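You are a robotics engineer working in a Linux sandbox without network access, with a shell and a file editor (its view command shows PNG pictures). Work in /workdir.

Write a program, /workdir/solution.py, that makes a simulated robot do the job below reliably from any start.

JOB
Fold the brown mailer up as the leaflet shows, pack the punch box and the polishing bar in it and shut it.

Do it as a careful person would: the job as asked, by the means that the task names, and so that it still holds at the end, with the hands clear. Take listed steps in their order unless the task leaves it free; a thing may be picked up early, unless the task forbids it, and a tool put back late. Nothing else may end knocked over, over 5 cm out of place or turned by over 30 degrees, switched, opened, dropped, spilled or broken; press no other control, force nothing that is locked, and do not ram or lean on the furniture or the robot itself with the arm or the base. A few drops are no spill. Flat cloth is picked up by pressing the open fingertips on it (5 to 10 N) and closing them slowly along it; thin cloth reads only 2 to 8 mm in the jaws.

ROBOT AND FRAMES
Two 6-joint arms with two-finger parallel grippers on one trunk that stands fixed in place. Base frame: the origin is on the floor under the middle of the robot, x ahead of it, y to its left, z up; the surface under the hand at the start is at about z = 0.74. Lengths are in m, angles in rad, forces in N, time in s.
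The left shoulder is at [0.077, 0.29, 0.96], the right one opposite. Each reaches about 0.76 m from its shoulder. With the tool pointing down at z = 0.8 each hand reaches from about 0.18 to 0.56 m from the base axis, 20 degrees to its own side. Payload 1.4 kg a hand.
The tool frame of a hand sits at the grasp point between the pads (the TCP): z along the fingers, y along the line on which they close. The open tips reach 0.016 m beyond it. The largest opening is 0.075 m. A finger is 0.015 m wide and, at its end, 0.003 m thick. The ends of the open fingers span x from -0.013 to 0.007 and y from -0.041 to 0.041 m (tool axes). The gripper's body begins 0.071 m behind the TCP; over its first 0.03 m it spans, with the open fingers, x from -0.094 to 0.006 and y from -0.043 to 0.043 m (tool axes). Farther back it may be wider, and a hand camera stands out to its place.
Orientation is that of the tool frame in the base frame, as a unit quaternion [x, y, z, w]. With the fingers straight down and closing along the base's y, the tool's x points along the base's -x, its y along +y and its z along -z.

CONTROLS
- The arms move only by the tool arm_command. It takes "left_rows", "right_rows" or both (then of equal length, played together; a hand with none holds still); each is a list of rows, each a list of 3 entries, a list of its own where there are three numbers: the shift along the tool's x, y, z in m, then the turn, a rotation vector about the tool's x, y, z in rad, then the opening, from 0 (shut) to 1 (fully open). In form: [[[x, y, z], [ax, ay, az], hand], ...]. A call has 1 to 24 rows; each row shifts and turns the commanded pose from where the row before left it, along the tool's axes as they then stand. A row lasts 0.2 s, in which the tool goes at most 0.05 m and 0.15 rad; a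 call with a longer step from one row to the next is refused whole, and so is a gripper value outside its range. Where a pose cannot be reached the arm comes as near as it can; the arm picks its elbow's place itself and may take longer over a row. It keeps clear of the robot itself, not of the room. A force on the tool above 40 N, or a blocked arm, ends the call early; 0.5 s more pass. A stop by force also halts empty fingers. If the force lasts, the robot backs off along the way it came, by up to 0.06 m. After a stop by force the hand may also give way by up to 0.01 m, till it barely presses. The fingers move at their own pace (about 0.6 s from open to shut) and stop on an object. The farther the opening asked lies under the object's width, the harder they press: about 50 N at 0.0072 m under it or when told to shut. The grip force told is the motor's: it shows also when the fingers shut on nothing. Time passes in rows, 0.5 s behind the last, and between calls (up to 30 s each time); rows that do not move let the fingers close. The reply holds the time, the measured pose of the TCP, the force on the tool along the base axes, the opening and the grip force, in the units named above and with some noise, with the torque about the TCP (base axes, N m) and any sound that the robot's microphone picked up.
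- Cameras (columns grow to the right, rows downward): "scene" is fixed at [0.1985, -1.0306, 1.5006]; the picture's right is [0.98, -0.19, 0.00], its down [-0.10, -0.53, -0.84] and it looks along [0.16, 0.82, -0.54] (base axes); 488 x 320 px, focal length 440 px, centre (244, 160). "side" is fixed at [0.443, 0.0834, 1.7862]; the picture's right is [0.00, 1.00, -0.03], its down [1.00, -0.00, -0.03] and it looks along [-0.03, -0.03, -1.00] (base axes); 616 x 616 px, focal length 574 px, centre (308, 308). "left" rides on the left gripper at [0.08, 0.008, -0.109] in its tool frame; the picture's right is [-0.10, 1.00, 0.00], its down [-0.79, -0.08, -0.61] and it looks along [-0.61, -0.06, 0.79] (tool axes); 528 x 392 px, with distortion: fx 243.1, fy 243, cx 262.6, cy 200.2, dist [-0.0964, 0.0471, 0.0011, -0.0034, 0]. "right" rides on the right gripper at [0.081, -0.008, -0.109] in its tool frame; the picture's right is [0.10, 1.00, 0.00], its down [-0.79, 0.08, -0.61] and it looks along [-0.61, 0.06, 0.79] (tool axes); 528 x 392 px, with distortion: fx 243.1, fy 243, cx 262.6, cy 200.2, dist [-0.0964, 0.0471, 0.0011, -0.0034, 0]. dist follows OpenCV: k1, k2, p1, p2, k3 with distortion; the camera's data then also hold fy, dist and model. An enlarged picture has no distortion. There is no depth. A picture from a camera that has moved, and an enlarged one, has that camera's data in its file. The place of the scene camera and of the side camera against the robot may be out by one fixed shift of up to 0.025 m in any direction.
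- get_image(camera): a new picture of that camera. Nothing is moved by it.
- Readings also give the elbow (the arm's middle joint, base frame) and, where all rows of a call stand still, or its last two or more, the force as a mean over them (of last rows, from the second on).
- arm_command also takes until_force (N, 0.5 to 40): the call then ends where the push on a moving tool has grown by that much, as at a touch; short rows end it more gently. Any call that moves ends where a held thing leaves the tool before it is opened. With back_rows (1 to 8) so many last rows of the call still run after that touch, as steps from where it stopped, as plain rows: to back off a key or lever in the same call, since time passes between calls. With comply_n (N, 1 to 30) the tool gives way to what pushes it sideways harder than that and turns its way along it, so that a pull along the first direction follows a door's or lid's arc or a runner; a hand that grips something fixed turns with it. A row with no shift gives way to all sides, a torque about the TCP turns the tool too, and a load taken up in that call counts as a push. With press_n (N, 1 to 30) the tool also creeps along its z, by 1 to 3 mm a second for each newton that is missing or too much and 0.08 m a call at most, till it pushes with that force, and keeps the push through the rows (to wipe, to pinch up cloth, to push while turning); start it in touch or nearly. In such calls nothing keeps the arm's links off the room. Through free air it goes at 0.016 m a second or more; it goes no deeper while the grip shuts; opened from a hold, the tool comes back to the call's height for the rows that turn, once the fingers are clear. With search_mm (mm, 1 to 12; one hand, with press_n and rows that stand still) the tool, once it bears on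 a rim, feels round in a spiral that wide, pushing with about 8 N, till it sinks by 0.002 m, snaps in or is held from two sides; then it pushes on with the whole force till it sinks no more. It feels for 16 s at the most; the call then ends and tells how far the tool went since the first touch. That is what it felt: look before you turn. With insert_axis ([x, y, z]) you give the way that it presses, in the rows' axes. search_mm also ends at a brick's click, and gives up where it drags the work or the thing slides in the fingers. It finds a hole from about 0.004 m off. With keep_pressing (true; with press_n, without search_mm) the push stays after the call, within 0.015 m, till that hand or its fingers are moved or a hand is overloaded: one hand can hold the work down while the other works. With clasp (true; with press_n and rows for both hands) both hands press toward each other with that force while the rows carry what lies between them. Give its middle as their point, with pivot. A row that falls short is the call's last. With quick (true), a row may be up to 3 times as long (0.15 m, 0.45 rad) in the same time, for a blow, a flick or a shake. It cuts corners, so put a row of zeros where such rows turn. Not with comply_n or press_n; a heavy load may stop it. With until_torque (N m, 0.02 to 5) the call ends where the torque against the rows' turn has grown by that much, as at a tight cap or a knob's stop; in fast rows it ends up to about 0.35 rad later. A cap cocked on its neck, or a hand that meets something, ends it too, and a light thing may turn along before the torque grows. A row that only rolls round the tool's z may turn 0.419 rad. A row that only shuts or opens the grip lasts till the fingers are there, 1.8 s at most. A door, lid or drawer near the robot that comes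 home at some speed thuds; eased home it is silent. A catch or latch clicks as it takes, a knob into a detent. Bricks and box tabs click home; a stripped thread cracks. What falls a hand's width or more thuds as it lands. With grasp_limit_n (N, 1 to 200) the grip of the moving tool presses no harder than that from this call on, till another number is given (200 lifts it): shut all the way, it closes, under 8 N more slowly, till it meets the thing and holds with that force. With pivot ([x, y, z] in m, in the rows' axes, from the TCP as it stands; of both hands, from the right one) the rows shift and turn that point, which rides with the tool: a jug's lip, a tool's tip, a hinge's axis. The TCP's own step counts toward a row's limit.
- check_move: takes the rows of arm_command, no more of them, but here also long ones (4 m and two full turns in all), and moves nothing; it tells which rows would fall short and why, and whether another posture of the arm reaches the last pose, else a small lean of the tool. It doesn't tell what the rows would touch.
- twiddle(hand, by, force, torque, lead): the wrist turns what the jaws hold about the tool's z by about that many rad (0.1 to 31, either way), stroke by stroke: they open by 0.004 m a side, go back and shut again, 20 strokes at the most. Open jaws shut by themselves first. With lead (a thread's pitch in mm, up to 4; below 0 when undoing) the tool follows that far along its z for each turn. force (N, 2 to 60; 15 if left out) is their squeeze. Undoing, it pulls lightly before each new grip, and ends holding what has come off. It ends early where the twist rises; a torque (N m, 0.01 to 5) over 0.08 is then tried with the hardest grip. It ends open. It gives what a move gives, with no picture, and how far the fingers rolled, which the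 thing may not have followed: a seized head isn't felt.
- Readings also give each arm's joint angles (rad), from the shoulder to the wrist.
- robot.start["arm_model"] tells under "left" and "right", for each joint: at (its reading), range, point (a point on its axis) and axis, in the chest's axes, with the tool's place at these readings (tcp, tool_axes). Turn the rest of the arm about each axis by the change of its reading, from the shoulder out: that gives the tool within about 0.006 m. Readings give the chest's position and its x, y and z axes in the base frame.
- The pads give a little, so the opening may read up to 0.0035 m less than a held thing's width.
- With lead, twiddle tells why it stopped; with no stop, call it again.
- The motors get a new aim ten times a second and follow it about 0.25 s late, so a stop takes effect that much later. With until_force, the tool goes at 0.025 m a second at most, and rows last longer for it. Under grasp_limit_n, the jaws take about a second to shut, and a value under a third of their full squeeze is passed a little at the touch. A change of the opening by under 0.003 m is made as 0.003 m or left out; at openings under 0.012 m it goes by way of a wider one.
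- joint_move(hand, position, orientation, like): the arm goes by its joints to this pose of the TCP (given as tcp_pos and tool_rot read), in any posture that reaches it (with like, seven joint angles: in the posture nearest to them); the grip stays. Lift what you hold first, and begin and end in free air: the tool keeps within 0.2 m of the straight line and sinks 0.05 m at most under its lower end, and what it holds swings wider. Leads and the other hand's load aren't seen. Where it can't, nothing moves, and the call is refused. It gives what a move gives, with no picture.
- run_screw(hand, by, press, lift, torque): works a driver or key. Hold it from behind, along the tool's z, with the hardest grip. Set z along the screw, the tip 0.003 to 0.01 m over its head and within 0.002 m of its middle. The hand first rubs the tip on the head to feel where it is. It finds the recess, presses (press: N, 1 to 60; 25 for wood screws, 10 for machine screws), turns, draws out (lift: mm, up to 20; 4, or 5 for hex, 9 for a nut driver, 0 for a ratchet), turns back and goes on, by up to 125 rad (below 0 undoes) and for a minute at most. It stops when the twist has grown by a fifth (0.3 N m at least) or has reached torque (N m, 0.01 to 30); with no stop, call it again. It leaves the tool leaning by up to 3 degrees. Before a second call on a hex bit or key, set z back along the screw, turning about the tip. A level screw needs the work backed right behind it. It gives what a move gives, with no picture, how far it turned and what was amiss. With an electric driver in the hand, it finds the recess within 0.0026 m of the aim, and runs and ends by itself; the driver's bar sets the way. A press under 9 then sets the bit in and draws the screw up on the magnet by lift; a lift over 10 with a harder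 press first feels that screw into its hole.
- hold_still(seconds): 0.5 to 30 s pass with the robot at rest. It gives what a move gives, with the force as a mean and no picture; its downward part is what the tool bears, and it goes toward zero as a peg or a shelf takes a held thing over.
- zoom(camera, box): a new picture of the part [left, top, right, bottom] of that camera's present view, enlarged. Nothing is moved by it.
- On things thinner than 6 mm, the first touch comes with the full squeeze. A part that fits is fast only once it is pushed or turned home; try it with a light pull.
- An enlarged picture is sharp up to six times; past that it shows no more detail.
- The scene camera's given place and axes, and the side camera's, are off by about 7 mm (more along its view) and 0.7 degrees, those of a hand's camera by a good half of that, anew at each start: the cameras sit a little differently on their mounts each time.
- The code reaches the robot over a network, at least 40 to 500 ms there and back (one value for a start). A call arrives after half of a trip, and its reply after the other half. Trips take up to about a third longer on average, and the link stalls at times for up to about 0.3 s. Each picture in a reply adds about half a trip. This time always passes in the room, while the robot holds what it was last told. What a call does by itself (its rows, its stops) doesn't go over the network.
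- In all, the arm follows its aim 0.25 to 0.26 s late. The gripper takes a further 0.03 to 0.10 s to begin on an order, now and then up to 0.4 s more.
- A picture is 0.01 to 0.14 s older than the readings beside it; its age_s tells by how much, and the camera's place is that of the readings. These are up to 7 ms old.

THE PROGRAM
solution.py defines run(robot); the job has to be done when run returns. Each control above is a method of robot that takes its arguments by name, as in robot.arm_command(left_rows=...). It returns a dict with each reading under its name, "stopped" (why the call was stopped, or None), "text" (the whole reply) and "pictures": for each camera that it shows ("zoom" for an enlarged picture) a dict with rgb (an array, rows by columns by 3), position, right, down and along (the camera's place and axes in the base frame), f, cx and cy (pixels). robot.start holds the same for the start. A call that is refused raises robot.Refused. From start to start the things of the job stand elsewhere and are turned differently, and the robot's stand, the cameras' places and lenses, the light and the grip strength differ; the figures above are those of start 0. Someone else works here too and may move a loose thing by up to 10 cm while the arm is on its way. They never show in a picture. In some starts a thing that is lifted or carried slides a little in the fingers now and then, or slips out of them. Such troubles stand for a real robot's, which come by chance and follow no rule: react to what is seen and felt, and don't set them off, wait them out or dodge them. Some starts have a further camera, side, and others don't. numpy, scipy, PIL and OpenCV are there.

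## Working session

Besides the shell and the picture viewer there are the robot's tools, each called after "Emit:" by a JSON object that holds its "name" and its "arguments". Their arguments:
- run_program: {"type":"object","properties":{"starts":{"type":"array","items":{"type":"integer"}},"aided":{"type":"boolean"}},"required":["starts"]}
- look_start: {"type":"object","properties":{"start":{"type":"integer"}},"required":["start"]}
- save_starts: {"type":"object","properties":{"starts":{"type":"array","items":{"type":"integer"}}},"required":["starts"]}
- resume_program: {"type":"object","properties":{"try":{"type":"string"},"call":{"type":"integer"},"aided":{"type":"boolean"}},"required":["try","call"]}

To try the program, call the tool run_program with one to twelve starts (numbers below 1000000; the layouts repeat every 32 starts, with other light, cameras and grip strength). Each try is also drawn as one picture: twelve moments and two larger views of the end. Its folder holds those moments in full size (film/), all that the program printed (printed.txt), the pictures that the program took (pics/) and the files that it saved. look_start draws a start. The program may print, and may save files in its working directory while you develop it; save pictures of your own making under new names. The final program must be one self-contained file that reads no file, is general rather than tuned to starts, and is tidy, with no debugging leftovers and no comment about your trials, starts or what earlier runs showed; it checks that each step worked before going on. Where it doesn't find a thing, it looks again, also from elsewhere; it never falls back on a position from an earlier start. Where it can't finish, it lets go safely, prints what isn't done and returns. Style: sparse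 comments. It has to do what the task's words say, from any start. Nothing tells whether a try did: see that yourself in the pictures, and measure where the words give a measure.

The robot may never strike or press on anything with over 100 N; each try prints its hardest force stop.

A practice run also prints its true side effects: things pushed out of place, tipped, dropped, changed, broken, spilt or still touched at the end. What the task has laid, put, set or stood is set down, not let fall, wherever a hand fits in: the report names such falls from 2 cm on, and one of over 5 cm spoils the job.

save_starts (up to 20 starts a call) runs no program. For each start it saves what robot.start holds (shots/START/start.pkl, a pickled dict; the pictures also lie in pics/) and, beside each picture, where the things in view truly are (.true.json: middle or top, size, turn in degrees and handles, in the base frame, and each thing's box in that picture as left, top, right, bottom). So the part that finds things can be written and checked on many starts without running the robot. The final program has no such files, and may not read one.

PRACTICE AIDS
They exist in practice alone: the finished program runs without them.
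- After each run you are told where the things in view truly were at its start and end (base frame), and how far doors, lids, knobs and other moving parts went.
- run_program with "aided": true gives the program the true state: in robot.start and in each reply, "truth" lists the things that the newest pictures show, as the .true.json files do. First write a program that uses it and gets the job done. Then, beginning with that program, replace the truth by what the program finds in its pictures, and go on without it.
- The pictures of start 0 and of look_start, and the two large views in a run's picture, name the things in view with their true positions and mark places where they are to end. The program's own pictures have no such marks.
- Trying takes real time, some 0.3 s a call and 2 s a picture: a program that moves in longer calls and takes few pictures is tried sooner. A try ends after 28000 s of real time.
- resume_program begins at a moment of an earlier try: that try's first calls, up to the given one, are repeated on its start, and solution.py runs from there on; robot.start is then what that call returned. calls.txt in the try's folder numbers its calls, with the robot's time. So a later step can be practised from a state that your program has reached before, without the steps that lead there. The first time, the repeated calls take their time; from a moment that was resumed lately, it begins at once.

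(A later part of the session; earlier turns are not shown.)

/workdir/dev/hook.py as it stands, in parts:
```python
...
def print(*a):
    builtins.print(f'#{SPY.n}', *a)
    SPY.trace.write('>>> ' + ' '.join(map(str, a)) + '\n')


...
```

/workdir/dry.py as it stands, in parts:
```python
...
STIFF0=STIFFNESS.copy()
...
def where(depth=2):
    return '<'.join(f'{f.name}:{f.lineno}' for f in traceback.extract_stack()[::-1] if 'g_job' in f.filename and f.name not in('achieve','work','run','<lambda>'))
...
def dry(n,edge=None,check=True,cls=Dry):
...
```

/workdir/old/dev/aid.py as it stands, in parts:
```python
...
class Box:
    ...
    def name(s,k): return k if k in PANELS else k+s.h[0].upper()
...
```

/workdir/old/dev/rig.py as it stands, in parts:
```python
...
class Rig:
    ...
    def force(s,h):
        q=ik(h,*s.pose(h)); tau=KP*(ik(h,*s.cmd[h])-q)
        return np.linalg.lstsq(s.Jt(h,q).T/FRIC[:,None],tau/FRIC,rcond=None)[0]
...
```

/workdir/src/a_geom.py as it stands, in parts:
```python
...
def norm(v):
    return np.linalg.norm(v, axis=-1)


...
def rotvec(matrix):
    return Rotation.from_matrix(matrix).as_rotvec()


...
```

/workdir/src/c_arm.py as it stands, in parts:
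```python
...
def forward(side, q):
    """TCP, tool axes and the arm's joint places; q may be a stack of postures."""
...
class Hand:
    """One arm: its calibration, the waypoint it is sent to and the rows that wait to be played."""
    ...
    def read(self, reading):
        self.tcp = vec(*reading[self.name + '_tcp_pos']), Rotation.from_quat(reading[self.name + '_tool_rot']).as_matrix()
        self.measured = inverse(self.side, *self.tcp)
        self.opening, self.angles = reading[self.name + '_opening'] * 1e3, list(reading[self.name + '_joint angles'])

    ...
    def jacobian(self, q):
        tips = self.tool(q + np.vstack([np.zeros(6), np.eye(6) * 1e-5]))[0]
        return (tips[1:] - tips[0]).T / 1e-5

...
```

```bash
cd /workdir && cat src/a_*.py src/b_*.py && cat mk.py && cat dev/hook.py
```

```text
"""Folds the brown mailer up, packs the punch box and the polishing bar in it and shuts it.

Base-frame lengths are in m. Places on the mailer and finger gaps are in mm, creases and yaws in degrees.
"""
import itertools
import re
from contextlib import suppress
from dataclasses import dataclass, replace
from functools import partial

import cv2
import numpy as np
from scipy.optimize import least_squares, minimize
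from scipy.sparse.csgraph import dijkstra
from scipy.spatial.distance import cdist
from scipy.spatial.transform import Rotation


class Trouble(Exception):
    """A step could not be carried through."""


# ---------------------------------------------------------------- geometry

def vec(*values):
    return np.array(values, float)


def norm(v):
    return np.linalg.norm(v, axis=-1)


def unit(v):
    return v / np.maximum(norm(v), 1e-12)[..., None]


def sin(degrees):
    return np.sin(np.radians(degrees))


def cos(degrees):
    return np.cos(np.radians(degrees))


def wrap(degrees, period=360):
    return (degrees + period / 2) % period - period / 2


def rot(vector):
    return Rotation.from_rotvec(vector).as_matrix()


def rotvec(matrix):
    return Rotation.from_matrix(matrix).as_rotvec()


def about(axis, degrees):
    return rot(axis * np.radians(degrees))


def axes_of(x, z):
    return np.stack([x, np.cross(z, x), z], -1)


AHEAD, LEFT, UP = np.eye(3)
ZERO = np.zeros(3)
DOWN = np.diag([-1., 1., -1.])
TABLE = .74


def box_distance(points, boxes):
    """Signed distance from each point to the nearest of the boxes (axes, middle, half size)."""
    axes, middle, half = (np.array(part) for part in zip(*boxes))
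    local = points.reshape(-1, 3) @ axes - middle[:, None] @ axes
    out = np.abs(local) - half[:, None]
    return (norm(np.maximum(out, 0)) + np.minimum(out.max(-1), 0)).min(0).reshape(points.shape[:-1])


def upright_box(low, high):
    return np.eye(3), (vec(*low) + high) / 2, (vec(*high) - low) / 2


def in_polygon(outline, points):
    a, b = outline[:, None], np.roll(outline, -1, 0)[:, None]
    rise = b[..., 1] - a[..., 1]
    cut = a[..., 0] + (points[:, 1] - a[..., 1]) * (b[..., 0] - a[..., 0]) / np.where(rise == 0, 1, rise)
    return (((a[..., 1] > points[:, 1]) != (b[..., 1] > points[:, 1])) & (points[:, 0] < cut)).sum(0) % 2 == 1


def apart(balls, others):
    """Distance from each ball (x, y, z, radius) to the nearest of the others."""
    gaps = cdist(balls[..., :3].reshape(-1, 3), others[:, :3]) - others[:, 3]
    return gaps.min(1).reshape(balls.shape[:-1]) - balls[..., 3]


def shaded(eye, points, balls):
    """Which points are hidden from the eye by the balls."""
    ray, to = unit(points - eye), balls[:, :3] - eye
    along = ray @ to.T
    hit = (to * to).sum(1) - along ** 2 < balls[:, 3] ** 2
    return (hit & (along > 0) & (along - balls[:, 3] < norm(points - eye)[:, None])).any(1)


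# ---------------------------------------------------------------- the mailer

def cut_blank():
    """name: (parent, hinge point, hinge axis, outline) for each panel of the flat blank."""
    def both(half):
        return half + [(-u, v) for u, v in half[::-1]]

    ear = [(75, 50), (114, 50), (117.5, 53.5), (117.5, 87.7), (93.5, 102.5), (75, 103.5)]
    panels = {
        'floor': (None, (0, 0), (0, 0), both([(78, -47.5), (78, 47.5)])),
        'front': ('floor', (0, -47.5), (-1, 0),
                  both([(5.5, -96.8), (9.5, -100.8), (11, -106.3), (75, -106.3), (75, -47.5)])),
        'back': ('floor', (0, 47.5), (1, 0), both([(75, 47.5), (75, 106.5)])),
        'lid': ('back', (0, 106.5), (1, 0), both([(67, 106.5), (67, 198)])),
        'tuck': ('lid', (0, 198), (1, 0), both([(62, 198), (62, 229.5), (59.3, 239.5), (52, 246.8), (42, 249.5)]))}
    for end, sign in (('R', 1), ('L', -1)):
        for name, parent, hinge, outline in (
                ('front_ear', 'front', 75, [(u, -v) for u, v in ear]),
                ('back_ear', 'back', 75, ear),
                ('outer', 'floor', 78, [(78, -48.6), (137.3, -48.6), (137.3, 48.6), (78, 48.6)]),
                ('top', 'outer' + end, 137.3, [(137.3, -44.3), (144.2, -44.3), (144.2, 44.3), (137.3, 44.3)]),
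                ('inner', 'top' + end, 144.2, [(144.2, -44.3), (200.7, -41.5), (200.7, 41.5), (144.2, 44.3)]),
                ('wing', 'lid', 67, [(67, 107.5), (84.5, 112), (101, 125), (116.3, 146.5), (116.3, 172.5), (67, 190)])):
            panels[name + end] = (parent, (sign * hinge, 0), (0, -sign), [(sign * u, v) for u, v in outline])
    for name, (parent, point, axis, outline) in panels.items():
        outline = vec(*outline) / 1e3
        if cv2.contourArea(outline.astype('f4'), True) < 0:
            outline = outline[::-1]
        panels[name] = (parent, vec(*point, 0) / 1e3, vec(*axis, 0), outline)
    return panels


PANELS = cut_blank()
NAMES = list(PANELS)
PARENT = [NAMES.index(panel[0] or 'floor') for panel in PANELS.values()]
HINGE_POINT, HINGE_AXIS = (np.array([panel[k] for panel in PANELS.values()]) for k in (1, 2))
OUTLINE = [panel[3] for panel in PANELS.values()]
HALF_CARD = .0015


def carried_panels():
    """carried[i, j] tells whether panel j moves with the hinge of panel i."""
    carried = np.eye(len(NAMES), dtype=bool)
    for j in range(1, len(NAMES)):
        carried[:, j] |= carried[:, PARENT[j]]
    return carried


def panel_edges(step=.005):
    """For points round each panel: the panel, the crease they lie on (0 at a cut), their place and outward normal."""
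    rows = []
    for i, outline in enumerate(OUTLINE):
        for a, b in zip(outline, np.roll(outline, -1, 0)):
            count, along = max(1, round(norm(b - a) / step)), unit(b - a)
            points = a + (b - a) * ((np.arange(count) + .5) / count)[:, None]
            out = vec(along[1], -along[0])
            creases = np.max([in_polygon(other, points + out * .0004) * max(i, j) for j, other in enumerate(OUTLINE)], 0)
            tab = (np.abs(points[:, 0]) > .2) & (np.abs(points[:, 1]) < .012)
            rows += [(i, crease, *point, 0, *out, 0) for crease, point in zip(creases[~tab], points[~tab])]
    rows = np.array(rows)
    return *rows[:, :2].T.astype(int), rows[:, 2:5], rows[:, 5:]


def panel_bounds():
    """For each panel, lines (a, b, c) such that a x + b y < c holds within it."""
    bounds = np.tile(vec(0, 0, 1), (len(NAMES), max(map(len, OUTLINE)), 1))
    for lines, outline in zip(bounds, OUTLINE):
        hull = cv2.convexHull(outline.astype('f4'))[:, 0]
        normals = unit(np.roll(hull, -1, 0) - hull)[:, ::-1] * (1, -1)
        lines[:len(hull)] = np.c_[normals, (normals * hull).sum(1)]
    return bounds


CARRIED, BOUNDS = carried_panels(), panel_bounds()
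EDGE_PANEL, EDGE_CREASE, EDGE_POINT, EDGE_OUT = panel_edges()


class Mailer:
    """The floor's place (x, y, yaw) and the 16 creases (0 flat, 90 folded), as a hand of one side sees them.

    Places on it are given in the flat blank: w toward that side, v toward the lid, z to the inside.
    """

    def __init__(self, state, side=-1, rock=0, lift=0):
        self.state, self.side = np.array(state, float), side
        self.pose = self.state[:3]
        turns = rot(HINGE_AXIS * np.radians(np.r_[0, self.state[3:]])[:, None])
        flat = about(UP, self.pose[2])
        axes = [about(flat[:, 0], rock) @ flat]
        keel = vec(0, -.0475 * np.sign(rock), 0)
        origins = [vec(*self.pose[:2], TABLE + HALF_CARD + lift / 1e3) + (flat - axes[0]) @ keel]
        for i in range(1, len(NAMES)):
            parent = PARENT[i]
            axes.append(axes[parent] @ turns[i])
            origins.append(origins[parent] + (axes[parent] - axes[i]) @ HINGE_POINT[i])
        self.axes, self.origins = np.array(axes), np.array(origins)

    def index(self, panel):
        return NAMES.index(panel if panel in PANELS else panel + ('L' if self.side > 0 else 'R'))

    def __getitem__(self, panel):
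        return self.state[2 + self.index(panel)]

    def of(self, hand):
        return Mailer(self.state, hand.side)

    def to(self, pose=None, rock=0, lift=0, **creases):
        state = self.state.copy()
        state[:3] = self.pose if pose is None else pose
        for panel, angle in creases.items():
            state[2 + self.index(panel)] = angle
        return Mailer(state, self.side, rock, lift)

    def toward(self, pose, part):
        step = vec(*pose) - self.pose
        return self.pose + vec(*step[:2], wrap(step[2])) * part

    def dir(self, w, v, z, panel='floor'):
        return self.axes[self.index(panel)] @ vec(-self.side * w, v, z)

    def at(self, w, v, z, panel='floor'):
        return self.origins[self.index(panel)] + self.dir(w, v, z, panel) / 1e3

    def grip(self, panel, w, v, heading, camera, force=None):
        """A pinch on a panel: the fingers point along the heading in its plane, the camera to either side."""
        z = self.dir(cos(heading), sin(heading), 0, panel)
        x = self.dir(sin(heading), -cos(heading), 0, panel) * camera
        return Way(self.at(w, v, 0, panel), axes_of(x, z), force=force)

    def placed(self, panels, points):
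        return self.origins[panels] + np.einsum('nij,nj->ni', self.axes[panels], points)

    def near(self, pose, distance, turn):
        return norm(self.pose[:2] - pose[:2]) < distance and abs(wrap(self.pose[2] - pose[2])) < turn

    def corners(self):
        return np.vstack([origin + outline @ axes[:, :2].T
                          for axes, origin, outline in zip(self.axes, self.origins, OUTLINE)])

    def boxes(self):
        return [(axes, origin + axes[:, :2] @ (outline.max(0) + outline.min(0)) / 2,
                 vec(*np.ptp(outline, axis=0) / 2, HALF_CARD))
                for axes, origin, outline in zip(self.axes, self.origins, OUTLINE)]

    def depths(self, eye, points):
        """How far in front of each point its ray meets each panel; minus infinity where it misses."""
        start, rays = (eye - self.origins)[:, None] @ self.axes, unit(points - eye) @ self.axes
        lengths = -start[..., 2] / np.where(rays[..., 2] == 0, 1e-9, rays[..., 2])
        hits = start + lengths[..., None] * rays
        hits[..., 2] = -1
        inside = (lengths > 0) & ((BOUNDS @ np.swapaxes(hits, 1, 2)).max(1) < 0)
        return np.where(inside, norm(points - eye) - lengths, -np.inf)

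    def hides(self, eye, points):
        return self.depths(eye, points).max(0) > .002


def flat_blank(pose):
    return Mailer([*pose] + [0] * 16)


"""mk.py [final] [key=value ...] [from=run:stage]  -> solution.py"""
import sys,glob,pickle,base64
src=''.join(open(f).read() for f in sorted(glob.glob('/workdir/src/[a-g]*.py'))).rstrip()+'\n'
if sys.argv[1:]==['final']: open('/workdir/solution.py','w').write(src); sys.exit()
cfg={}
for a in sys.argv[1:]:
    k,v=a.split('=')
    if k=='from':
        run,stage=v.split(':'); d,=glob.glob(f'/workdir/runs/{run}*' if '_' not in run else f'/workdir/runs/{run}')
        st=[s for s in pickle.load(open(d+'/log.pkl','rb'))['states'] if s['stage']==int(stage)][0]
        cfg['resume']=base64.b64encode(pickle.dumps(st)).decode(); print('resume',d.split('/')[-1],'call',st['n'])
    elif k=='spoil': cfg[k]={round(pickle.load(open(f'/workdir/shots/{n}/start.pkl','rb'))['left_tcp_pos'][0],4):st for n,st in eval(v).items()}
    elif k=='noside': cfg[k]=[round(pickle.load(open(f'/workdir/shots/{n}/start.pkl','rb'))['left_tcp_pos'][0],4) for n in eval(v+',')]
    else: cfg[k]=eval(v)
off=src[:src.index('# ---------------------------------------------------------------- the job')].count('\n')
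open('/workdir/solution.py','w').write(src+f'\nOFFSET = {off}\nCFG = {cfg!r}\n'+open('/workdir/dev/hook.py').read())


# ================================================================ development hook
import base64, pickle, traceback, time, builtins
np.set_printoptions(precision=1, suppress=True, linewidth=250)
LONG = {'front': 'front wall', 'back': 'back wall', 'lid': 'lid', 'tuck': 'tuck flap'}
MID = {'front': (0, -76.8), 'back': (0, 77.2), 'lid': (0, 152.4), 'tuck': (0, 224)}
for n_, w_, s_ in (('L', 'left', -1), ('R', 'right', 1)):
    for k_, v_, m_ in (('front_ear', 'front ear', (95.5, -75.5)), ('back_ear', 'back ear', (95.5, 75.5)), ('outer', 'outer wall', (108, 0)),
                       ('top', 'wall top', (140.8, 0)), ('inner', 'inner wall', (172.9, 0)), ('wing', 'lid wing', (88.3, 152.3))):
        LONG[k_ + n_] = w_ + ' ' + v_
        MID[k_ + n_] = (s_ * m_[0], m_[1])
LONG = {k: 'brown mailer ' + v for k, v in LONG.items()}
SHORT = {k: k.replace('front_ear', 'fe').replace('back_ear', 'be').replace('outer', 'o').replace('inner', 'i').replace('top', 't').replace('wing', 'w') for k in NAMES}


def true_state(T, fresh=None):
    m = T['brown mailer']
    creases = [T[LONG[k]]['now'] if LONG[k] in T else 0 for k in NAMES[1:]]
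    M = Mailer([0, 0, 0, *creases])
    names = [k for k in NAMES[1:] if LONG[k] in (fresh or T)]
    src = np.array([[0, 0]] + [M.at(*MID[k], 0, k)[:2] for k in names])
    dst = np.array([m['centre'][:2]] + [T[LONG[k]]['centre'][:2] for k in names])
    w = np.array([2.] + [1 if abs(M.axes[M.index(k)][2, 2]) > .99 else .3 for k in names])[:, None]
    x = least_squares(lambda x: np.r_[((src @ about(UP, x[2])[:2, :2].T + x[:2] - dst) * w).ravel(), .0015 * (x[2] - m['yaw'])], [*m['centre'][:2], m['yaw']]).x
    return np.r_[x, creases]


def short(state, ref=None, tol=1.5):
    s = f'{state[0] * 1e3:.0f},{state[1] * 1e3:.0f},{state[2]:.1f}'
    return s + ''.join(f' {SHORT[k]}={v:.0f}' for i, (k, v) in enumerate(zip(NAMES[1:], state[3:])) if abs(v - (0 if ref is None else ref[3 + i])) > tol)


class Spy:
    def __init__(s, robot):
        s.robot, s.start, s.n, s.T, s.fresh, s.job = robot, robot.start, 0, {}, {}, None
        s.trace, s.last, s.frame, s.t = open('trace.txt', 'w'), np.zeros(19), (ZERO, ZERO), 0
        s.items, s.Refused = {}, robot.Refused
        s.see(robot.start)

    def see(s, r):
        s.t = r.get('time', s.t)
        if r.get('truth'):
            s.fresh = {t['name']: t for t in r['truth']}
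            s.T.update(s.fresh)

    def cal(s, pose):
        a, b = s.frame
        turn = b[2] - a[2]
        return vec(*(b[:2] + about(UP, turn)[:2, :2] @ (vec(*pose[:2]) - a[:2])), wrap(pose[2] + turn))

    def state(s):
        if 'brown mailer' not in s.T:
            return None
        st = true_state(s.T, s.fresh)
        st[:3] = s.cal(st[:3])
        return st

    def tilt(s):
        g = lambda ks, sg: next((f"{np.degrees(np.arcsin(s.fresh[LONG[k]]['axis'][2] * e)):.0f}" for k, e in zip(ks, sg) if LONG[k] in s.fresh), '?')
        return f" tilt{s.T['brown mailer']['tilt']}(u{g(('back', 'front', 'lid', 'tuck'), (1, -1, 1, 1))},v{g(('outerL', 'outerR', 'innerL', 'innerR'), (1, -1, 1, -1))})"

    def __getattr__(s, name):
        def call(**a):
            r = getattr(s.robot, name)(**a)
            s.n += 1
            s.see(r)
            w = '<'.join(f'{f.name}:{f.lineno - OFFSET if f.lineno > OFFSET else ""}' for f in traceback.extract_stack()[::-1]
                         if f.filename == traceback.extract_stack()[-1].filename and f.name not in ('call', 'go', 'achieve', 'work', 'run', '<lambda>', '<listcomp>', '<module>', 'picture', 'glance', 'act'))
            x = f'#{s.n} {s.t:.0f}s {w}'
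            LOG['wall'].append((s.n, name, s.t, time.time(), time.process_time()))
            if name in ('arm_command', 'hold_still', 'joint_move'):
                st = s.state()
                if st is not None:
                    t = s.T['brown mailer']
                    x += ' | ' + short(st, s.last) + (s.tilt() if t['tilt'] else '')
                    s.last = np.where(np.abs(st - s.last) > 1.5, st, s.last)
                    for k in ITEM_HALF:
                        if k in s.T and np.abs((p := vec(*vec(*s.T[k]['centre']) * 1e3, s.T[k]['yaw'], s.T[k].get('tilt', 0))) - s.items.get(k, 0)).max() > 2.5:
                            s.items[k] = p
                            x += f' {k[:3]}(' + ','.join(f'{e:.0f}' for e in p) + ')'
                M = Mailer(st) if st is not None else s.job.mailer
                for h in s.job.hands:
                    if h.name + '_rows' in a or h.way.force.any():
                        q = inverse(h.side, vec(*r[h.name + '_tcp_pos']), Rotation.from_quat(r[h.name + '_tool_rot']).as_matrix())
                        tip = h.tool(q)[0]
                        R, o = (M.axes[0], M.origins[0]) if M else (np.eye(3), ZERO)
                        ints = lambda v: ','.join(f'{e:.0f}' for e in v)
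                        x += f' |{h.name[0]} {ints((tip - o) @ R * 1e3)} e{ints((tip - h.way.tip) @ R * 1e3)} F{ints(vec(*r[h.name + "_contact_force"]) @ R)} o{r[h.name + "_opening"] * 1e3:.{int(.006 < r[h.name + "_opening"] < .012)}f}' + (f'/{r[h.name + "_finger_force"]:.0f}N' if .006 < r[h.name + "_opening"] < .012 else '')
                if w.startswith(('seat', 'lock')) and st is not None:
                    M = M.of(next(h for h in s.job.hands if h is not s.job.holder))
                    tab = (M.at(204.4, 0, 0, 'inner') - M.origins[0]) @ M.axes[0] * 1e3
                    x += f" tab{abs(tab[0]):.2f},{tab[2]:.2f} o{M['outer']:.1f} t{M['top']:.1f} b{M['back']:.1f}"
                x += ''.join(f' {k}={r[k]}' for k in r if k in ('stopped', 'heard') and r[k] or 'out of reach' in k)
            else:
                x += ' ' + a.get('camera', '')
            s.trace.write(x + '\n')
            s.trace.flush()
            return r
        return call


def print(*a):
    builtins.print(f'#{SPY.n}', *a)
    SPY.trace.write('>>> ' + ' '.join(map(str, a)) + '\n')


def plain(o):
    if isinstance(o, Way):
        return ('Way', {k: plain(v) for k, v in vars(o).items()})
    if isinstance(o, Mailer):
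        return ('Mailer', (o.state, o.side))
    if isinstance(o, Hand):
        return ('Hand', o.name)
    if isinstance(o, View):
        return ('View', {k: v for k, v in vars(o).items() if k not in ('rgb', 'ridges', 'card', 'depth')})
    if isinstance(o, dict):
        return ('dict', [(plain(k), plain(v)) for k, v in o.items()])
    if isinstance(o, (list, tuple)):
        return (type(o).__name__, [plain(v) for v in o])
    return ('is', o)


def rich(p, job):
    kind, v = p
    if kind == 'Way':
        return Way(**{k: rich(e, job) for k, e in v.items()})
    if kind == 'Mailer':
        return Mailer(*v)
    if kind == 'Hand':
        return getattr(job, v)
    if kind == 'View':
        o = View.__new__(View)
        vars(o).update(v)
        return o
    if kind == 'dict':
        return {rich(k, job): rich(e, job) for k, e in v}
    if kind in ('list', 'tuple'):
        return dict(list=list, tuple=tuple)[kind](rich(e, job) for e in v)
    return v


real_track = track
LOG = dict(looks=[], states=[], views=[], wall=[])


def track(views, mailer, worked, *more):
    truth = SPY.state()
    entry = dict(n=SPY.n, calls=[v.call for v in views], prior=mailer.state, side=mailer.side, worked=list(worked), truth=truth, more=more,
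                 T=dict(SPY.T), fresh=list(SPY.fresh), frame=SPY.frame)
    LOG['looks'].append(entry)
    t0 = time.process_time()
    found, share = real_track(views, mailer, worked, *more)
    entry['found'] = found.state
    note = f' share {share:.2f}'
    if truth is not None:
        d = found.state - truth
        d[2] = wrap(d[2])
        for k in more[0]:
            d[2 + NAMES.index(k)] = 0
        note += ' ERR ' + short(d, tol=3.5)
    x = f'look {short(found.state, mailer.state, 2.5) if found else None}{note} ({time.process_time() - t0:.1f}s)'
    odd = share < .65 or truth is not None and (norm(d[:2]) > .003 or abs(d[2]) > 1.5 or np.abs(d[3:]).max() > 6)
    print(x) if CFG.get('looks', 0) or odd else SPY.trace.write(x + '\n')
    return found, share


class Dev(Job):
    def picture(s, camera, points=None):
        v = Job.picture(s, camera, points)
        v.call = SPY.n
        LOG['views'].append(dict(plain(v)[1], grey=s.greys.get(camera, np.full(3, 128, 'f4')), q=[h.measured for h in s.hands]))
        return v

    def survey(s):
        Job.survey(s)
        x = ''
        if SPY.T:
            SPY.fresh = SPY.T
            SPY.frame = true_state(SPY.T)[:3], s.mailer.pose.copy()
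            x = f' true {short(SPY.frame[0])}' + ''.join(f' {k[:3]} err {(p - SPY.cal((*SPY.T[k]["centre"][:2], SPY.T[k]["yaw"]))) * (1e3, 1e3, 1)}' for k, p in s.items.items() if k in SPY.T)
        print(f'survey {short(s.mailer.state)} edge {s.edge:.3f} widths', *[f'{w:.3f}' for w in s.widths.values()], s.fixed, x)

    def seat(s, hand, m):
        key = round(SPY.start['left_tcp_pos'][0], 4)
        if CFG.get('spoil', {}).get(key) == s.count:
            del CFG['spoil'][key]
            print('SPOILING')
            astride = lambda width, height, gap=None: Way(m.at(79.5 - width / 2, 0, height), across_wall(m, 0, 36), gap, ZERO)
            hand.line(astride(33, 29, 33), astride(25, 25, 25), Way())
            hand.line(astride(20, 23, gap=0), astride(12, 22))
            hand.pause(6)
            s.go(grasp_limit_n=40)
            hand.line(astride(20, 22, gap=30), astride(50, 30, gap=70), Way(), step=.01)
            hand.withdraw(.07)
            return s.go(grasp_limit_n=200)
        Job.seat(s, hand, m)

    def stages(s):
        return list(Job.stages(s))

    def achieve(s, goal, *a):
        k = s.count = s.count + 1
        if k < CFG.get('first', 0):
            return True
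        if k >= CFG.get('last', 99):
            raise KeyboardInterrupt
        skip = ('robot', 'random', 'hands', 'left', 'right', 'views', 'count')
        LOG['states'].append(dict(stage=k, n=SPY.n, frame=SPY.frame, T=dict(SPY.T), hands=[plain(dict(vars(h))) for h in s.hands],
                                  job=plain({k: v for k, v in vars(s).items() if k not in skip})))
        tries = iter(range(CFG.get('tries', 9)))

        def act():
            if next(tries, None) is None:
                raise KeyboardInterrupt
            a[0]()

        ok = Job.achieve(s, goal, act, *a[1:])
        print(f'{SPY.t:.0f}s stage {k} {goal}:', 'ok' if ok else 'FAILED')
        return ok


def run(robot):
    global SPY
    SPY = Spy(robot)
    if 'resume' in CFG:
        state = pickle.loads(base64.b64decode(CFG['resume']))
        SPY.start = dict(robot.start, pictures={})
        SPY.n, SPY.frame, SPY.T, CFG['first'] = state['n'], state['frame'], {**state['T'], **SPY.T} if CFG.get('aided', 1) else {}, state['stage']
    job = SPY.job = Dev(SPY)
    job.count = -1
    if 'resume' in CFG:
        vars(job).update(rich(state['job'], job))
        for h, d in zip(job.hands, state['hands']):
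            vars(h).update(rich(d, job))
    if round(SPY.start['left_tcp_pos'][0], 4) in CFG.get('noside', ()):
        job.lenses.pop('side', None)
        job.fixed = [c for c in job.fixed if c != 'side']
    try:
        job.work()
    except KeyboardInterrupt:
        pass
    except Exception:
        print(traceback.format_exc()[-900:])
    finally:
        pickle.dump(LOG, open('log.pkl', 'wb'))
```

```bash
cd /workdir && cat tr.py dry.py | head -220; ls runs | tail -12; nproc; uptime
```

```text
"""tr.py run from to [all]"""
import sys,re
run,a,b=sys.argv[1],int(sys.argv[2]),int(sys.argv[3]); n=0
for l in open(f'/workdir/runs/{run}/trace.txt'):
    l=l.rstrip(); m=re.match(r'#(\d+) (\d+)s (\S*) ?(.*)',l)
    if m:
        n=int(m[1])
        if not a<=n<=b or (m[4] in('left','right','scene','side') or m[3].startswith(('visit','retire')) and '=' not in m[4] and '(' not in m[4]) and len(sys.argv)<5: continue
        w=[x for x in m[3].split('<') if not x.endswith(':')] or [m[3].split(':')[0]]
        print(n,'<'.join(w[:2]),m[4].replace('-0,','0,').replace(',-0 ',',0 ').replace('| ','',1).replace('; the commanded pose is now the measured one','')[:230])
    elif a<=n<=b: print(l[:150])
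"""Kinematic dry run of src: dry.py start[:edge] ...   (env V=1 verbose)"""
exec(open('off.py').read())
import os,json,io,contextlib,traceback
from scipy.spatial import cKDTree
STIFF0=STIFFNESS.copy()
def shell(x,y,z,d=9):
    g=np.stack(np.meshgrid(*[np.linspace(a,b,max(2,int((b-a)/d)+1)) for a,b in(x,y,z)],indexing='ij'),-1)
    m=np.ones(g.shape[:3],bool); m[1:-1,1:-1,1:-1]=False; return g[m]
FIN=[]
for z in np.arange(16,-59,-4.):
    x0=np.interp(-z,(-16,10,30,45,50),(-4,-27,-44,-69,-90)); t=np.interp(-z,(-16,10,30,48),(3,6,13.5,20))
    for x in np.linspace(x0,7,int((7-x0)/7)+2): FIN+=[(x,0,z),(x,t*(1 if x>-30 else .6),z)]
FIN=np.array(FIN)
RIGID=np.vstack([shell((-94,7),(-42,42),(-101,-60),12),[(-43+30*np.cos(a),30*np.sin(a),z) for a in np.arange(0,6.28,.45) for z in range(-200,-100,14)],shell((0,70),(-10,10),(-128,-116),12),shell((66,106),(-26,26),(-138,-106),12)])
def cloud(side,q,gap):
    p,R,(S,E,J,W,n)=forward(side,q); f=FIN+[0,gap/2,0]; X=np.vstack([f,f*[1,-1,1],RIGID])/1e3
    k=np.cross(unit(W-J),n); E=E+.057*np.cross(unit(J-E),n)
    return p+X@R.T,X[:,2],np.array([[*(a+(c-a)*t),r] for a,c,r,m in((W+.04*k,W+.088*k,.04,3),(W,J,.032,3),(J,E,.046,12)) for t in np.linspace(0,1,m)])
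def apart2(a,aa,c,ca):
    ta,tc=cKDTree(a),cKDTree(c)
    return min(ta.query(c,distance_upper_bound=.06)[0].min(),(ta.query(ca[:,:3])[0]-ca[:,3]).min(),(tc.query(aa[:,:3])[0]-aa[:,3]).min(),(np.linalg.norm(aa[:,None,:3]-ca[:,:3],axis=2)-aa[:,3:]-ca[:,3]).min()-.015)
def truth(n):
    T={}
    for f in glob.glob(f'shots/{n}/pics/*.true.json'):
        d=json.load(open(f))
        for t in (d if isinstance(d,list) else d['things']): T[t['name']]=t
    return T
def where(depth=2):
    return '<'.join(f'{f.name}:{f.lineno}' for f in traceback.extract_stack()[::-1] if 'g_job' in f.filename and f.name not in('achieve','work','run','<lambda>'))
class Mock:
    def __init__(s,n,check=True):
        s.start=pickle.load(open(f'shots/{n}/start.pkl','rb')); s.r={k:v for k,v in s.start.items() if k!='pictures'}; s.r['stopped']=None; s.t=s.n=0; s.notes=[]; s.check=check
        s.low={}; s.P={h:(vec(*s.r[h+'_tcp_pos']),Rotation.from_quat(s.r[h+'_tool_rot']).as_matrix()) for h in('left','right')}
    def arm_command(s,**a):
        bad={}; w=where(); n=len(a.get('left_rows') or a.get('right_rows')); s.n+=1; job=s.job
        def note(k,d,lim):
            if d<lim: bad[k]=min(bad.get(k,9),d)
        for i in range(n):
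            for h in job.hands:
                if h.name+'_rows' not in a: continue
                d,t,g=a[h.name+'_rows'][i]; assert np.linalg.norm(d)<=.05 and np.linalg.norm(t)<=.15 and 0<=g<=1
                p,R=s.P[h.name]; s.P[h.name]=p,R=p+R@d,R@rot(t); s.r[h.name+'_tcp_pos']=p; s.r[h.name+'_tool_rot']=Rotation.from_matrix(R).as_quat()
                s.r[h.name+'_opening']=max(g*.075,.036 if len(h.load) or w.startswith('pick') else .002 if w.startswith('pinch') else 0)
            if not s.check: continue
            Q=[inverse(h.side,*s.P[h.name]) for h in job.hands]
            C=[cloud(h.side,q,s.r[h.name+'_opening']*1e3) for h,q in zip(job.hands,Q)]; note('HANDS',apart2(C[0][0],C[0][2],C[1][0],C[1][2]),.008)
            for h,q,(X,z,arm) in zip(job.hands,Q,C):
                if h.name+'_rows' not in a: continue
                note(h.name[0]+' joint',min(joint_room(q),q[2]-ELBOW_BEND-.1),.04); note(h.name[0]+' PLATE',box_distance(X,FIXTURES[1:2]).min(),.008); note(h.name[0]+' LEAFLET',box_distance(X,job.room()[-3:]).min(),.0)
                note(h.name[0]+' table',X[z<-.012,2].min()-.74,.004)
                for k,p in job.items.items():
                    if not w.startswith(('pick','set_down','park')): note(h.name[0]+' ITEM '+k,box_distance(X,[item_box(k,p)]).min(),.01)
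                if 'pick' not in w and 'park' not in w: s.low.setdefault(w.split('<')[-1].split(':')[0],[]).append(X[X[:,2]<.766,:2])
        s.t+=.7+.2*n; job.clicked|=w.startswith('lock')
        if bad: s.notes.append(f'{w}: '+', '.join(f'{k} {v*1e3:.0f}' for k,v in bad.items()))
        return dict(s.r)
    def hold_still(s,seconds): s.t+=seconds; return dict(s.r)
class Dry(Job):
    def survey(s):
        s.retire(*s.hands); s.mailer=flat_blank(truepose(list(s.T.values()))); s.edge=s.EDGE; s.widths={s.left:s.W[0]+.004,s.right:s.W[1]+.004}
        s.items={k:vec(*s.T[k]['centre'][:2],s.T[k]['yaw']) for k in ITEM_HALF if s.ITEMS}
    def picture(s,camera,points=None): s.pics+=1
    def recover(s): raise
    def locate(s,name,views=()): pass
    def packed(s,name): return name not in s.items
    def achieve(s,*a):
        try: return Job.achieve(s,*a)
        except Trouble as e: s.failed=e; raise RuntimeError
    def parking(s,hand,name,boxes,least):
        p=Job.parking(s,hand,name,boxes,least); s.robot.notes.append(f'park {name[:3]} {least*1e3-5:.0f}->'+(f'{p[1]} {s.spare(name,[p[1]],boxes)[0]*1e3:.0f}' if p else 'NONE')); return p
RNG=np.random.default_rng(int(os.environ.get('SEED',0)))
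def track(views,mailer,worked,firm):
    p=float(os.environ.get('P',0)) if worked and not JOB.holder else 0; return mailer.to(mailer.pose+RNG.uniform(-1,1,3)*(.001,.001,.3)*p),.8
def find_item(view,name,*a,**k): return JOB.items[name].copy(),1
EDGES=pickle.load(open('edges.pkl','rb'))
def dry(n,edge=None,check=True,cls=Dry):
    global JOB
    STIFFNESS[:]=STIFF0*1e5
    m=Mock(n,check); JOB=m.job=j=cls(m); j.T=truth(n); j.EDGE=edge or round(EDGES[n][0]-.004,2); j.W=EDGES[n][1:]; j.pics=0; j.ITEMS=True; t0=time.time()
    try:
        j.work()
        m.result='ok'
    except RuntimeError: e=j.failed; m.result=f'FAIL {e} '+'<'.join(f'{f.name}:{f.lineno}' for f in traceback.extract_tb(e.__traceback__)[::-1] if 'g_job' in f.filename and f.name not in('achieve','work'))
    print(n,j.EDGE,m.result,m.n,'calls',round(m.t),'s',j.pics,'pics','cpu',round(time.time()-t0))
    for x in m.notes: print('   ',x)
    return m
if __name__=='__main__':
    for a in sys.argv[1:]: dry(int(a.split(':')[0]),float(a.split(':')[1]) if ':' in a else None,'Q' not in os.environ)
067_start1
068_start1
069_start1
070_start2
070_start4
070_start5
071_start19
071_start4
071_start5
072_start19
072_start27
072_start9
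2
 05:23:52 up 13:14,  0 users,  load average: 0.02, 0.06, 0.11
```

```bash
cd /workdir && cat runs/072_start9/printed.txt | tail -15; grep -n "fold_last_wing" runs/072_start9/trace.txt | cut -c1-330 | head -30; echo; grep -n "fold_last_wing" runs/072_start19/trace.txt | cut -c1-300 | head -8; echo;  grep -n "fold_last_wing" runs/072_start27/trace.txt | cut -c1-300 | head -12
```

```text
#110 248s stage 2 fold the front wall: ok
#126 299s stage 3 fold the back wall: ok
#144 353s stage 4 fold the left ears: ok
#164 412s stage 5 fold the right ears: ok
#203 look 439,-0,-85.8 lid=4 tR=94 iR=95 share 0.83 ERR 0,0,0.2 tR=17 iR=-7 (0.7s)
#207 look 440,1,-85.5 share 0.71 ERR 1,1,0.1 tR=8 (0.9s)
#207 502s stage 6 lock the right side wall: ok
#257 597s stage 7 lock the left side wall: ok
#275 641s stage 8 pack the punch box: ok
#303 707s stage 9 pack the polishing bar: ok
#324 754s stage 10 fold the right wing: ok
#337 785s stage 11 fold the tuck flap: ok
#340 fold the left wing: stopped in row 2 (right hand): the arm was blocked; the commanded pose is now the measured one
#351 fold the left wing: stopped in row 2 (right hand): the arm was blocked; the commanded pose is now the measured one
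#368 fold the left wing: stopped in row 2 (right hand): the arm was blocked; the commanded pose is now the measured one
382:#338 792s pinch:74<pinch_tuck:689<fold_last_wing:718 | 432,1,-83.1 |l -59,41,96 e-4,-0,-6 F-0,4,12 o2 |r 89,-22,199 e72,-45,41 F-1,3,-0 o30
383:#339 796s pinch:74<pinch_tuck:689<fold_last_wing:718 | 432,1,-83.1 |l -59,41,96 e-4,-0,-6 F-0,3,12 o2 |r 19,23,157 e1,0,-0 F2,-1,-0 o2
384:#340 798s fold_last_wing:720 | 436,-1,-83.1 tilt1(u1,v1) pun(442,-1,753,-81,1) pol(440,-2,770,92,1) |l -59,44,103 e-1,6,1 F-1,-0,-1 o2 |r 17,21,160 e2,2,2 F-0,1,-1 o2 stopped=stopped in row 2 (right hand): the arm was blocked; the commanded pose is now the measured one
395:#349 819s pinch:74<pinch_tuck:689<fold_last_wing:718 | 435,0,-83.3 |r 60,-25,167 e42,-42,11 F0,-1,6 o30
396:#350 822s pinch:74<pinch_tuck:689<fold_last_wing:718 | 435,0,-83.3 |r 17,15,155 e-1,-1,-1 F1,-1,2 o2
397:#351 824s fold_last_wing:720 | 439,0,-83.3 lid=8 tuck=68 pol(443,0,768,92,0) |r 17,12,155 e-0,-0,-1 F0,1,-0 o2 stopped=stopped in row 2 (right hand): the arm was blocked; the commanded pose is now the measured one
409:#361 845s pinch:74<pinch_tuck:689<fold_last_wing:718 | 439,0,-83.3 |r 88,-35,190 e71,-46,35 F-0,0,3 o30
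410:#362 850s pinch:74<pinch_tuck:689<fold_last_wing:718 | 439,0,-83.3 |r 16,12,154 e-1,0,-0 F0,-2,0 o2
411:#363 851s fold_last_wing:720 | 439,0,-83.3 |r 17,11,151 e-0,-0,-3 F1,-0,9 o2
412:#364 856s braced:<sweep:88<fold_wing:668<fold_last_wing:724 | 439,0,-83.3 wL=28 |l -95,28,109 e3,-1,4 F-1,6,-0 o0 |r 17,11,152 e-0,-0,-3 F3,-1,5 o2
413:#365 857s braced:<sweep:88<fold_wing:668<fold_last_wing:724 | 439,1,-83.4 wL=54 |l -89,23,106 e1,-4,2 F-1,3,1 o13 |r 17,11,151 e-1,-1,-3 F3,0,10 o2
414:#366 858s braced:<sweep:88<fold_wing:668<fold_last_wing:724 | 439,1,-83.3 wL=75 |l -79,24,104 e2,-4,-1 F-6,-7,5 o29 |r 17,11,151 e-1,-1,-3 F1,-2,6 o2
415:#367 860s braced:<sweep:88<fold_wing:668<fold_last_wing:724 | 439,1,-83.3 wL=92 |l -70,32,105 e-1,2,1 F-3,1,1 o44 |r 17,11,151 e-1,-1,-4 F2,-1,10 o2
416:#368 862s braced:<sweep:88<fold_wing:668<fold_last_wing:724 | 443,-1,-84.0 wL=100 tilt1(u0,v1) pun(449,-1,752,-82,1) pol(447,-2,769,91,1) |l -66,27,104 e-2,1,0 F-1,1,-0 o44 |r 16,9,156 e1,1,1 F-0,1,-1 o2 stopped=stopped in row 2 (right hand): the arm was blocked; the commanded pose is now the measured one

436:#392 834s pinch:74<pinch_tuck:689<fold_last_wing:718 | 430,1,-84.2 |l -58,41,96 e-2,-1,-6 F-0,4,11 o2 |r 98,-20,170 e79,-42,13 F2,1,3 o30
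437:#393 839s pinch:74<pinch_tuck:689<fold_last_wing:718 | 430,1,-84.2 |l -58,41,96 e-2,-1,-6 F0,4,13 o2 |r 19,20,157 e1,-2,0 F1,-0,1 o2
438:#394 840s fold_last_wing:720 | 434,-2,-84.4 tilt2(u1,v1) pun(444,-7,754,97,2) pol(444,-6,771,-89,2) |l -57,43,105 e2,5,2 F-1,-0,-1 o2 |r 17,18,160 e2,-1,4 F-0,0,-1 o2 stopped=stopped in row 2 (right hand): the arm was blocked; the commanded pose is now the measured one
450:#404 863s pinch:74<pinch_tuck:689<fold_last_wing:718 | 432,-0,-84.4 |r 90,-28,190 e70,-45,35 F-0,1,-5 o30
451:#405 867s pinch:74<pinch_tuck:689<fold_last_wing:718 | 432,-0,-84.4 |r 19,16,155 e-0,-1,0 F1,-1,1 o2
452:#406 868s fold_last_wing:720 | 432,-0,-84.5 |r 19,16,152 e0,-1,-3 F2,-4,3 o2
453:#407 874s braced:<sweep:88<fold_wing:668<fold_last_wing:724 | 432,-0,-84.5 |l -94,49,112 e1,16,7 F0,9,-4 o0 |r 18,16,152 e-1,-2,-3 F2,-2,6 o2
454:#408 875s braced:<sweep:88<fold_wing:668<fold_last_wing:724 | 432,0,-84.5 tuck=74 wL=32 |l -93,32,108 e2,-1,2 F-3,6,2 o0 |r 19,17,152 e-1,-0,-3 F3,-4,7 o2

392:#354 736s pinch:74<pinch_tuck:689<fold_last_wing:718 | 433,1,-83.8 |l -57,39,100 e-1,-0,-2 F-0,1,12 o2 |r 51,-12,164 e34,-34,8 F2,-3,4 o30
393:#355 739s pinch:74<pinch_tuck:689<fold_last_wing:718 | 433,1,-83.8 tuck=73 |l -57,39,100 e-1,-0,-2 F-1,2,12 o2 |r 17,22,156 e-1,-1,-0 F1,-1,1 o2
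394:#356 740s fold_last_wing:720 | 433,1,-83.8 |l -57,39,100 e-1,-0,-2 F-0,2,11 o2 |r 17,20,153 e-1,-2,-4 F3,1,10 o2
395:#357 743s let_go:158<fold_last_wing:722 | 433,1,-83.8 lid=3 |l -121,38,146 e2,-1,1 F-1,8,-2 o34 |r 17,21,153 e-1,-2,-3 F-1,2,6 o2
396:#358 746s braced:<sweep:88<fold_wing:668<fold_last_wing:724 | 433,1,-83.8 wL=27 |l -92,33,111 e5,-1,5 F-3,1,1 o0 |r 17,21,153 e-0,-1,-3 F2,-3,10 o2
397:#359 748s braced:<sweep:88<fold_wing:668<fold_last_wing:724 | 433,1,-83.8 wL=50 |l -88,31,111 e1,-1,5 F-3,3,1 o16 |r 17,21,153 e-1,-1,-4 F2,-2,7 o2
398:#360 750s braced:<sweep:88<fold_wing:668<fold_last_wing:724 | 433,1,-83.8 wL=70 |l -79,33,108 e1,-1,2 F-2,-3,1 o30 |r 16,21,153 e-2,-2,-4 F1,-2,7 o2
399:#361 751s braced:<sweep:88<fold_wing:668<fold_last_wing:724 | 433,1,-83.8 wL=91 |l -68,35,109 e2,-0,3 F-3,5,-0 o44 |r 16,21,152 e-2,-2,-4 F2,-2,6 o2
400:#362 752s braced:<sweep:88<fold_wing:668<fold_last_wing:724 | 433,1,-83.8 wL=106 |l -61,37,109 e1,0,3 F-2,3,-1 o44 |r 16,21,152 e-2,-2,-4 F1,-1,8 o2
401:#363 753s braced:<fold_wing:670<fold_last_wing:724 | 433,1,-83.8 wL=159 |l -41,39,100 e-2,-2,1 F-3,-3,1 o14 |r 17,22,152 e-1,-1,-4 F0,-0,5 o2
402:#364 757s wait:<fold_wing:671<fold_last_wing:724 | 433,1,-83.8 |r 17,22,152 e-1,-1,-4 F1,-0,5 o2
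403:#365 759s fold_wing:674<fold_last_wing:724 | 433,1,-83.9 wL=91 |l -138,41,118 e1,-0,2 F2,-3,-2 o46 |r 17,22,152 e-1,-1,-4 F1,-1,6 o2
```

```bash
cd /workdir && grep -n "fold_back" runs/072_start19/trace.txt | cut -c1-400 | head -30; cat runs/072_start19/printed.txt
```

```text
132:#122 265s press:65<fold_back:304 | 434,-5,-25.5 |r 133,2,2 e0,-2,-5 F-0,-1,12 o0
133:#123 271s pinch:74<fold_back:310 | 434,-5,-25.5 tuck=18 |l 8,211,27 e-1,-1,1 F-1,1,2 o2 |r 133,2,2 e-0,-2,-5 F0,0,11 o0
134:#124 272s pinch:74<fold_back:310 | 434,-5,-25.5 |l 8,211,27 e-1,-1,1 F-0,1,1 o2 |r 133,2,2 e-0,-2,-5 F-0,-0,11 o0
135:#125 278s fold_back:314 | 432,-8,-24.2 back=106 lid=28 tuck=-3 |l 8,-45,134 e-1,11,6 F-4,5,2 o2 |r 133,2,2 e-1,-2,-5 F-0,-0,10 o0
136:#126 279s fold_back:314 | 432,-8,-24.2 back=108 |l 7,-49,131 e-2,7,3 F-1,2,2 o2 |r 133,2,2 e-1,-2,-5 F-1,-0,11 o0 left hand out of reach, approached as far as the arm can=row 1 (row 1: the arm would meet the other arm; short by 0.006 m and 0.035 rad)
162:#148 314s anchor:<retire:<fetch:225<fold_back:302 | 399,-53,-11.7 |l -160,328,238 e-1,0,-0 F2,1,1 o75
163:#149 316s anchor:<retire:<fetch:225<fold_back:302 | 399,-53,-11.7 |r -38,-261,238 e-0,-1,-1 F-4,2,-5 o75
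164:#150 317s anchor:<retire:<travel:<enter:68<pinch:72<fetch:230<fold_back:302 | 399,-53,-11.7 |r -38,-261,238 e-1,-1,-1 F-2,2,-1 o75
165:#151 323s pinch:74<fetch:230<fold_back:302 | 400,-53,-11.7 |l 26,-54,35 e2,-0,4 F0,-2,3 o2
166:#152 325s pinch:74<fetch:230<fold_back:302 | 400,-53,-11.7 |l 26,-54,36 e2,-0,4 F1,-1,2 o2
167:#153 327s settle:<fetch:232<fold_back:302 | 423,-16,-27.4 back=52 |l 25,-53,35 e0,-6,3 F-6,3,1 o2
168:#154 328s settle:<fetch:232<fold_back:302 | 427,-12,-27.5 |l 25,-53,35 e2,-6,3 F3,-2,2 o2
169:#155 331s fetch:235<fold_back:302 | 427,-12,-27.3 |l -9,-64,80 e-1,-1,-2 F5,-3,-2 o22
170:#156 333s anchor:<visit:<look:<fetch:236<fold_back:302 | 427,-12,-27.3 |l -151,57,231 e-1,2,-1 F1,-2,1 o75
171:#157 335s anchor:<visit:<look:<fetch:236<fold_back:302 | 427,-12,-27.3 |r 14,-133,198 e-0,-2,-1 F1,1,1 o75
172:#158 335s look:<fetch:236<fold_back:302 left
173:#159 335s look:<fetch:236<fold_back:302 right
174:#160 335s look:<fetch:236<fold_back:302 scene
175:#161 335s look:<fetch:236<fold_back:302 side
177:#162 341s press:65<fold_back:304 | 427,-12,-27.1 |r 134,4,1 e0,-1,-5 F-8,-5,14 o0
178:#163 347s pinch:74<fold_back:310 | 427,-12,-27.1 tuck=0 |l 10,122,146 e-0,1,-2 F-2,-0,0 o2 |r 135,3,2 e2,-2,-5 F-0,0,10 o0
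179:#164 350s fold_back:314 | 426,-12,-27.1 back=116 lid=22 tuck=-5 |l 9,-61,124 e-1,-2,-4 F2,-1,1 o2 |r 135,3,2 e2,-2,-5 F0,1,10 o0
180:#165 355s anchor:<retire:<fold_back:317 | 426,-12,-27.3 |l 10,-61,124 e-1,-2,-4 F-1,1,2 o2 |r 29,-308,238 e0,1,-1 F5,2,3 o75
181:#166 357s wait:<fold_back:319 | 426,-12,-27.5 back=135 lid=24 tuck=-12 beR=-1 |l 10,-95,83 e-1,-3,-9 F-6,10,6 o2
182:#167 364s wait:<fold_back:319 | 426,-12,-27.5 |l 10,-95,83 e-1,-3,-9 F-1,2,3 o2
183:#168 368s fold_back:321 | 427,-10,-27.2 back=81 lid=18 tuck=-2 |l 9,42,165 e-1,1,-2 F3,-1,0 o2
184:#169 372s settle:<fold_back:323 | 436,-50,-89.9 back=78 tuck=1 tilt1(u0,v1) |l 9,48,167 e-2,1,1 F-3,-7,-1 o2
185:#170 374s fold_back:325 | 435,-50,-90.2 |l -37,45,203 e-1,2,-2 F3,7,0 o30
#47 survey 443,-112,-42.9 edge 0.296 widths 0.324 0.540 ['scene', 'side']  true 446,-119,-43.5 pun err [-0.4 -0.2 -0.2] pol err [0.3 1.8 0.2]
#47 79s stage 0 find the blank and the items: ok
#105 211s stage 1 raise the lid: ok
#121 257s stage 2 fold the front wall: ok
#126 fold the back wall: row 1 (row 1: the arm would meet the other arm; short by 0.006 m and 0.035 rad)
#135 look 400,-53,-192.0 back=78 lid=2 share 0.49 ERR 0,0,179.8 back=25 lid=-16 tuck=-4 (4.1s)
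#176 381s stage 3 fold the back wall: ok
#197 435s stage 4 fold the left ears: ok
#218 490s stage 5 fold the right ears: ok
#259 look 435,-48,-85.8 lid=2 iR=93 share 0.94 ERR 1,-1,0.5 tR=13 iR=-8 (1.1s)
#264 look 435,-48,-85.9 tR=87 iR=88 share 0.90 ERR 1,-1,0.2 iR=-7 (2.2s)
#264 572s stage 6 lock the right side wall: ok
#305 look 433,-51,-94.1 tL=85 iL=83 share 0.82 ERR 1,-1,0.3 tL=-10 (3.2s)
#305 652s stage 7 lock the left side wall: ok
#325 695s stage 8 pack the punch box: ok
#356 761s stage 9 pack the polishing bar: ok
#377 797s stage 10 fold the right wing: ok
#391 827s stage 11 fold the tuck flap: ok
#394 fold the left wing: stopped in row 2 (right hand): the arm was blocked; the commanded pose is now the measured one
#422 900s stage 12 fold the left wing: ok
#439 look 427,2,-88.9 back=92 tuck=84 wR=95 wL=118 share 0.94 ERR 0,-1,-0.2 tuck=-4 wL=27 (4.5s)
#439 960s stage 13 shut the lid: ok
```

```bash
cd /workdir && cat > lead.py <<'EOF'
exec(open('dry.py').read().split("if __name__")[0])
add0=Hand.add; L={}
def add(s,way):
    add0(s,way)
    if way.force.any():
        lead=(way.force@s.jacobian(s.q))/STIFF0
        a,b=forward(s.side,s.q),forward(s.side,s.q+lead)
        w=where().split('<'); k=(s.name[0],w[0] if not w[0].startswith(('press','sweep')) else w[0]+'<'+w[1])
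        v=(norm(a[0]-b[0])*1e3,norm(rotvec(a[1].T@b[1])),np.abs(lead).max(),norm(way.force))
        if v[1]>L.get(k,(0,0))[1]: L[k]=v
Hand.add=add
for n in sys.argv[1:]: dry(int(n),None,False)
for k,v in sorted(L.items(),key=lambda e:-e[1][0])[:22]: print(k,'%.0f mm %.3f rad joint %.3f F %.1f'%v)
EOF
python3 lead.py 9 1 2>&1 | tail -30; grep -l "was blocked" runs/*/trace.txt | while read f; do echo $f; grep "was blocked" $f | grep '^#' | cut -c1-110; done | tail -40
```

```text
9 0.3 ok 238 calls 695 s 100 pics cpu 10
    park pol -5->[ 0.64 -0.35 30.  ] 38
1 0.25 ok 238 calls 681 s 97 pics cpu 13
    park pun -5->[  0.29   0.39 -90.  ] 36
    park pol -5->[ 0.39 -0.35  0.  ] 35
('l', 'upright:130') 116 mm 0.418 rad joint 0.247 F 14.1
('l', 'sweep:88<fold_tuck:706') 104 mm 0.386 rad joint 0.210 F 14.9
('r', 'upright:130') 103 mm 0.374 rad joint 0.199 F 14.3
('r', 'lock:505') 101 mm 0.296 rad joint 0.122 F 25.7
('l', 'sweep:88<fold_wing:668') 100 mm 0.366 rad joint 0.195 F 14.6
('l', 'lock:505') 98 mm 0.291 rad joint 0.118 F 25.7
('l', 'fold_tuck:709') 98 mm 0.359 rad joint 0.188 F 14.5
('l', 'upright:138') 97 mm 0.350 rad joint 0.179 F 14.4
('l', 'fold_wing:670') 97 mm 0.352 rad joint 0.183 F 14.5
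('l', 'fold_tuck:705') 95 mm 0.346 rad joint 0.178 F 14.4
('r', 'upright:138') 95 mm 0.343 rad joint 0.165 F 14.4
('r', 'lock:506') 89 mm 0.259 rad joint 0.107 F 22.5
('l', 'lock:506') 86 mm 0.255 rad joint 0.104 F 22.5
('l', 'press:64<crease_lid:245') 78 mm 0.189 rad joint 0.116 F 17.5
('r', 'seat:492') 78 mm 0.220 rad joint 0.093 F 20.8
('l', 'let_go:157') 77 mm 0.280 rad joint 0.145 F 11.5
('r', 'sweep:88<fold_wing:668') 77 mm 0.265 rad joint 0.180 F 7.1
('r', 'press:64<crease_lid:245') 76 mm 0.183 rad joint 0.121 F 17.5
('l', 'carry:117') 76 mm 0.271 rad joint 0.135 F 11.0
('l', 'press:64<fold_back:304') 76 mm 0.205 rad joint 0.131 F 11.0
('l', 'seat:492') 75 mm 0.216 rad joint 0.090 F 20.8
('r', 'carry:117') 75 mm 0.271 rad joint 0.137 F 11.0
runs/072_start19/trace.txt
#394 840s fold_last_wing:720 | 434,-2,-84.4 tilt2(u1,v1) pun(444,-7,754,97,2) pol(444,-6,771,-89,2) |l -57,43,
runs/072_start9/trace.txt
#340 798s fold_last_wing:720 | 436,-1,-83.1 tilt1(u1,v1) pun(442,-1,753,-81,1) pol(440,-2,770,92,1) |l -59,44,
#351 824s fold_last_wing:720 | 439,0,-83.3 lid=8 tuck=68 pol(443,0,768,92,0) |r 17,12,155 e-0,-0,-1 F0,1,-0 o2
#368 862s braced:<sweep:88<fold_wing:668<fold_last_wing:724 | 443,-1,-84.0 wL=100 tilt1(u0,v1) pun(449,-1,752,
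```

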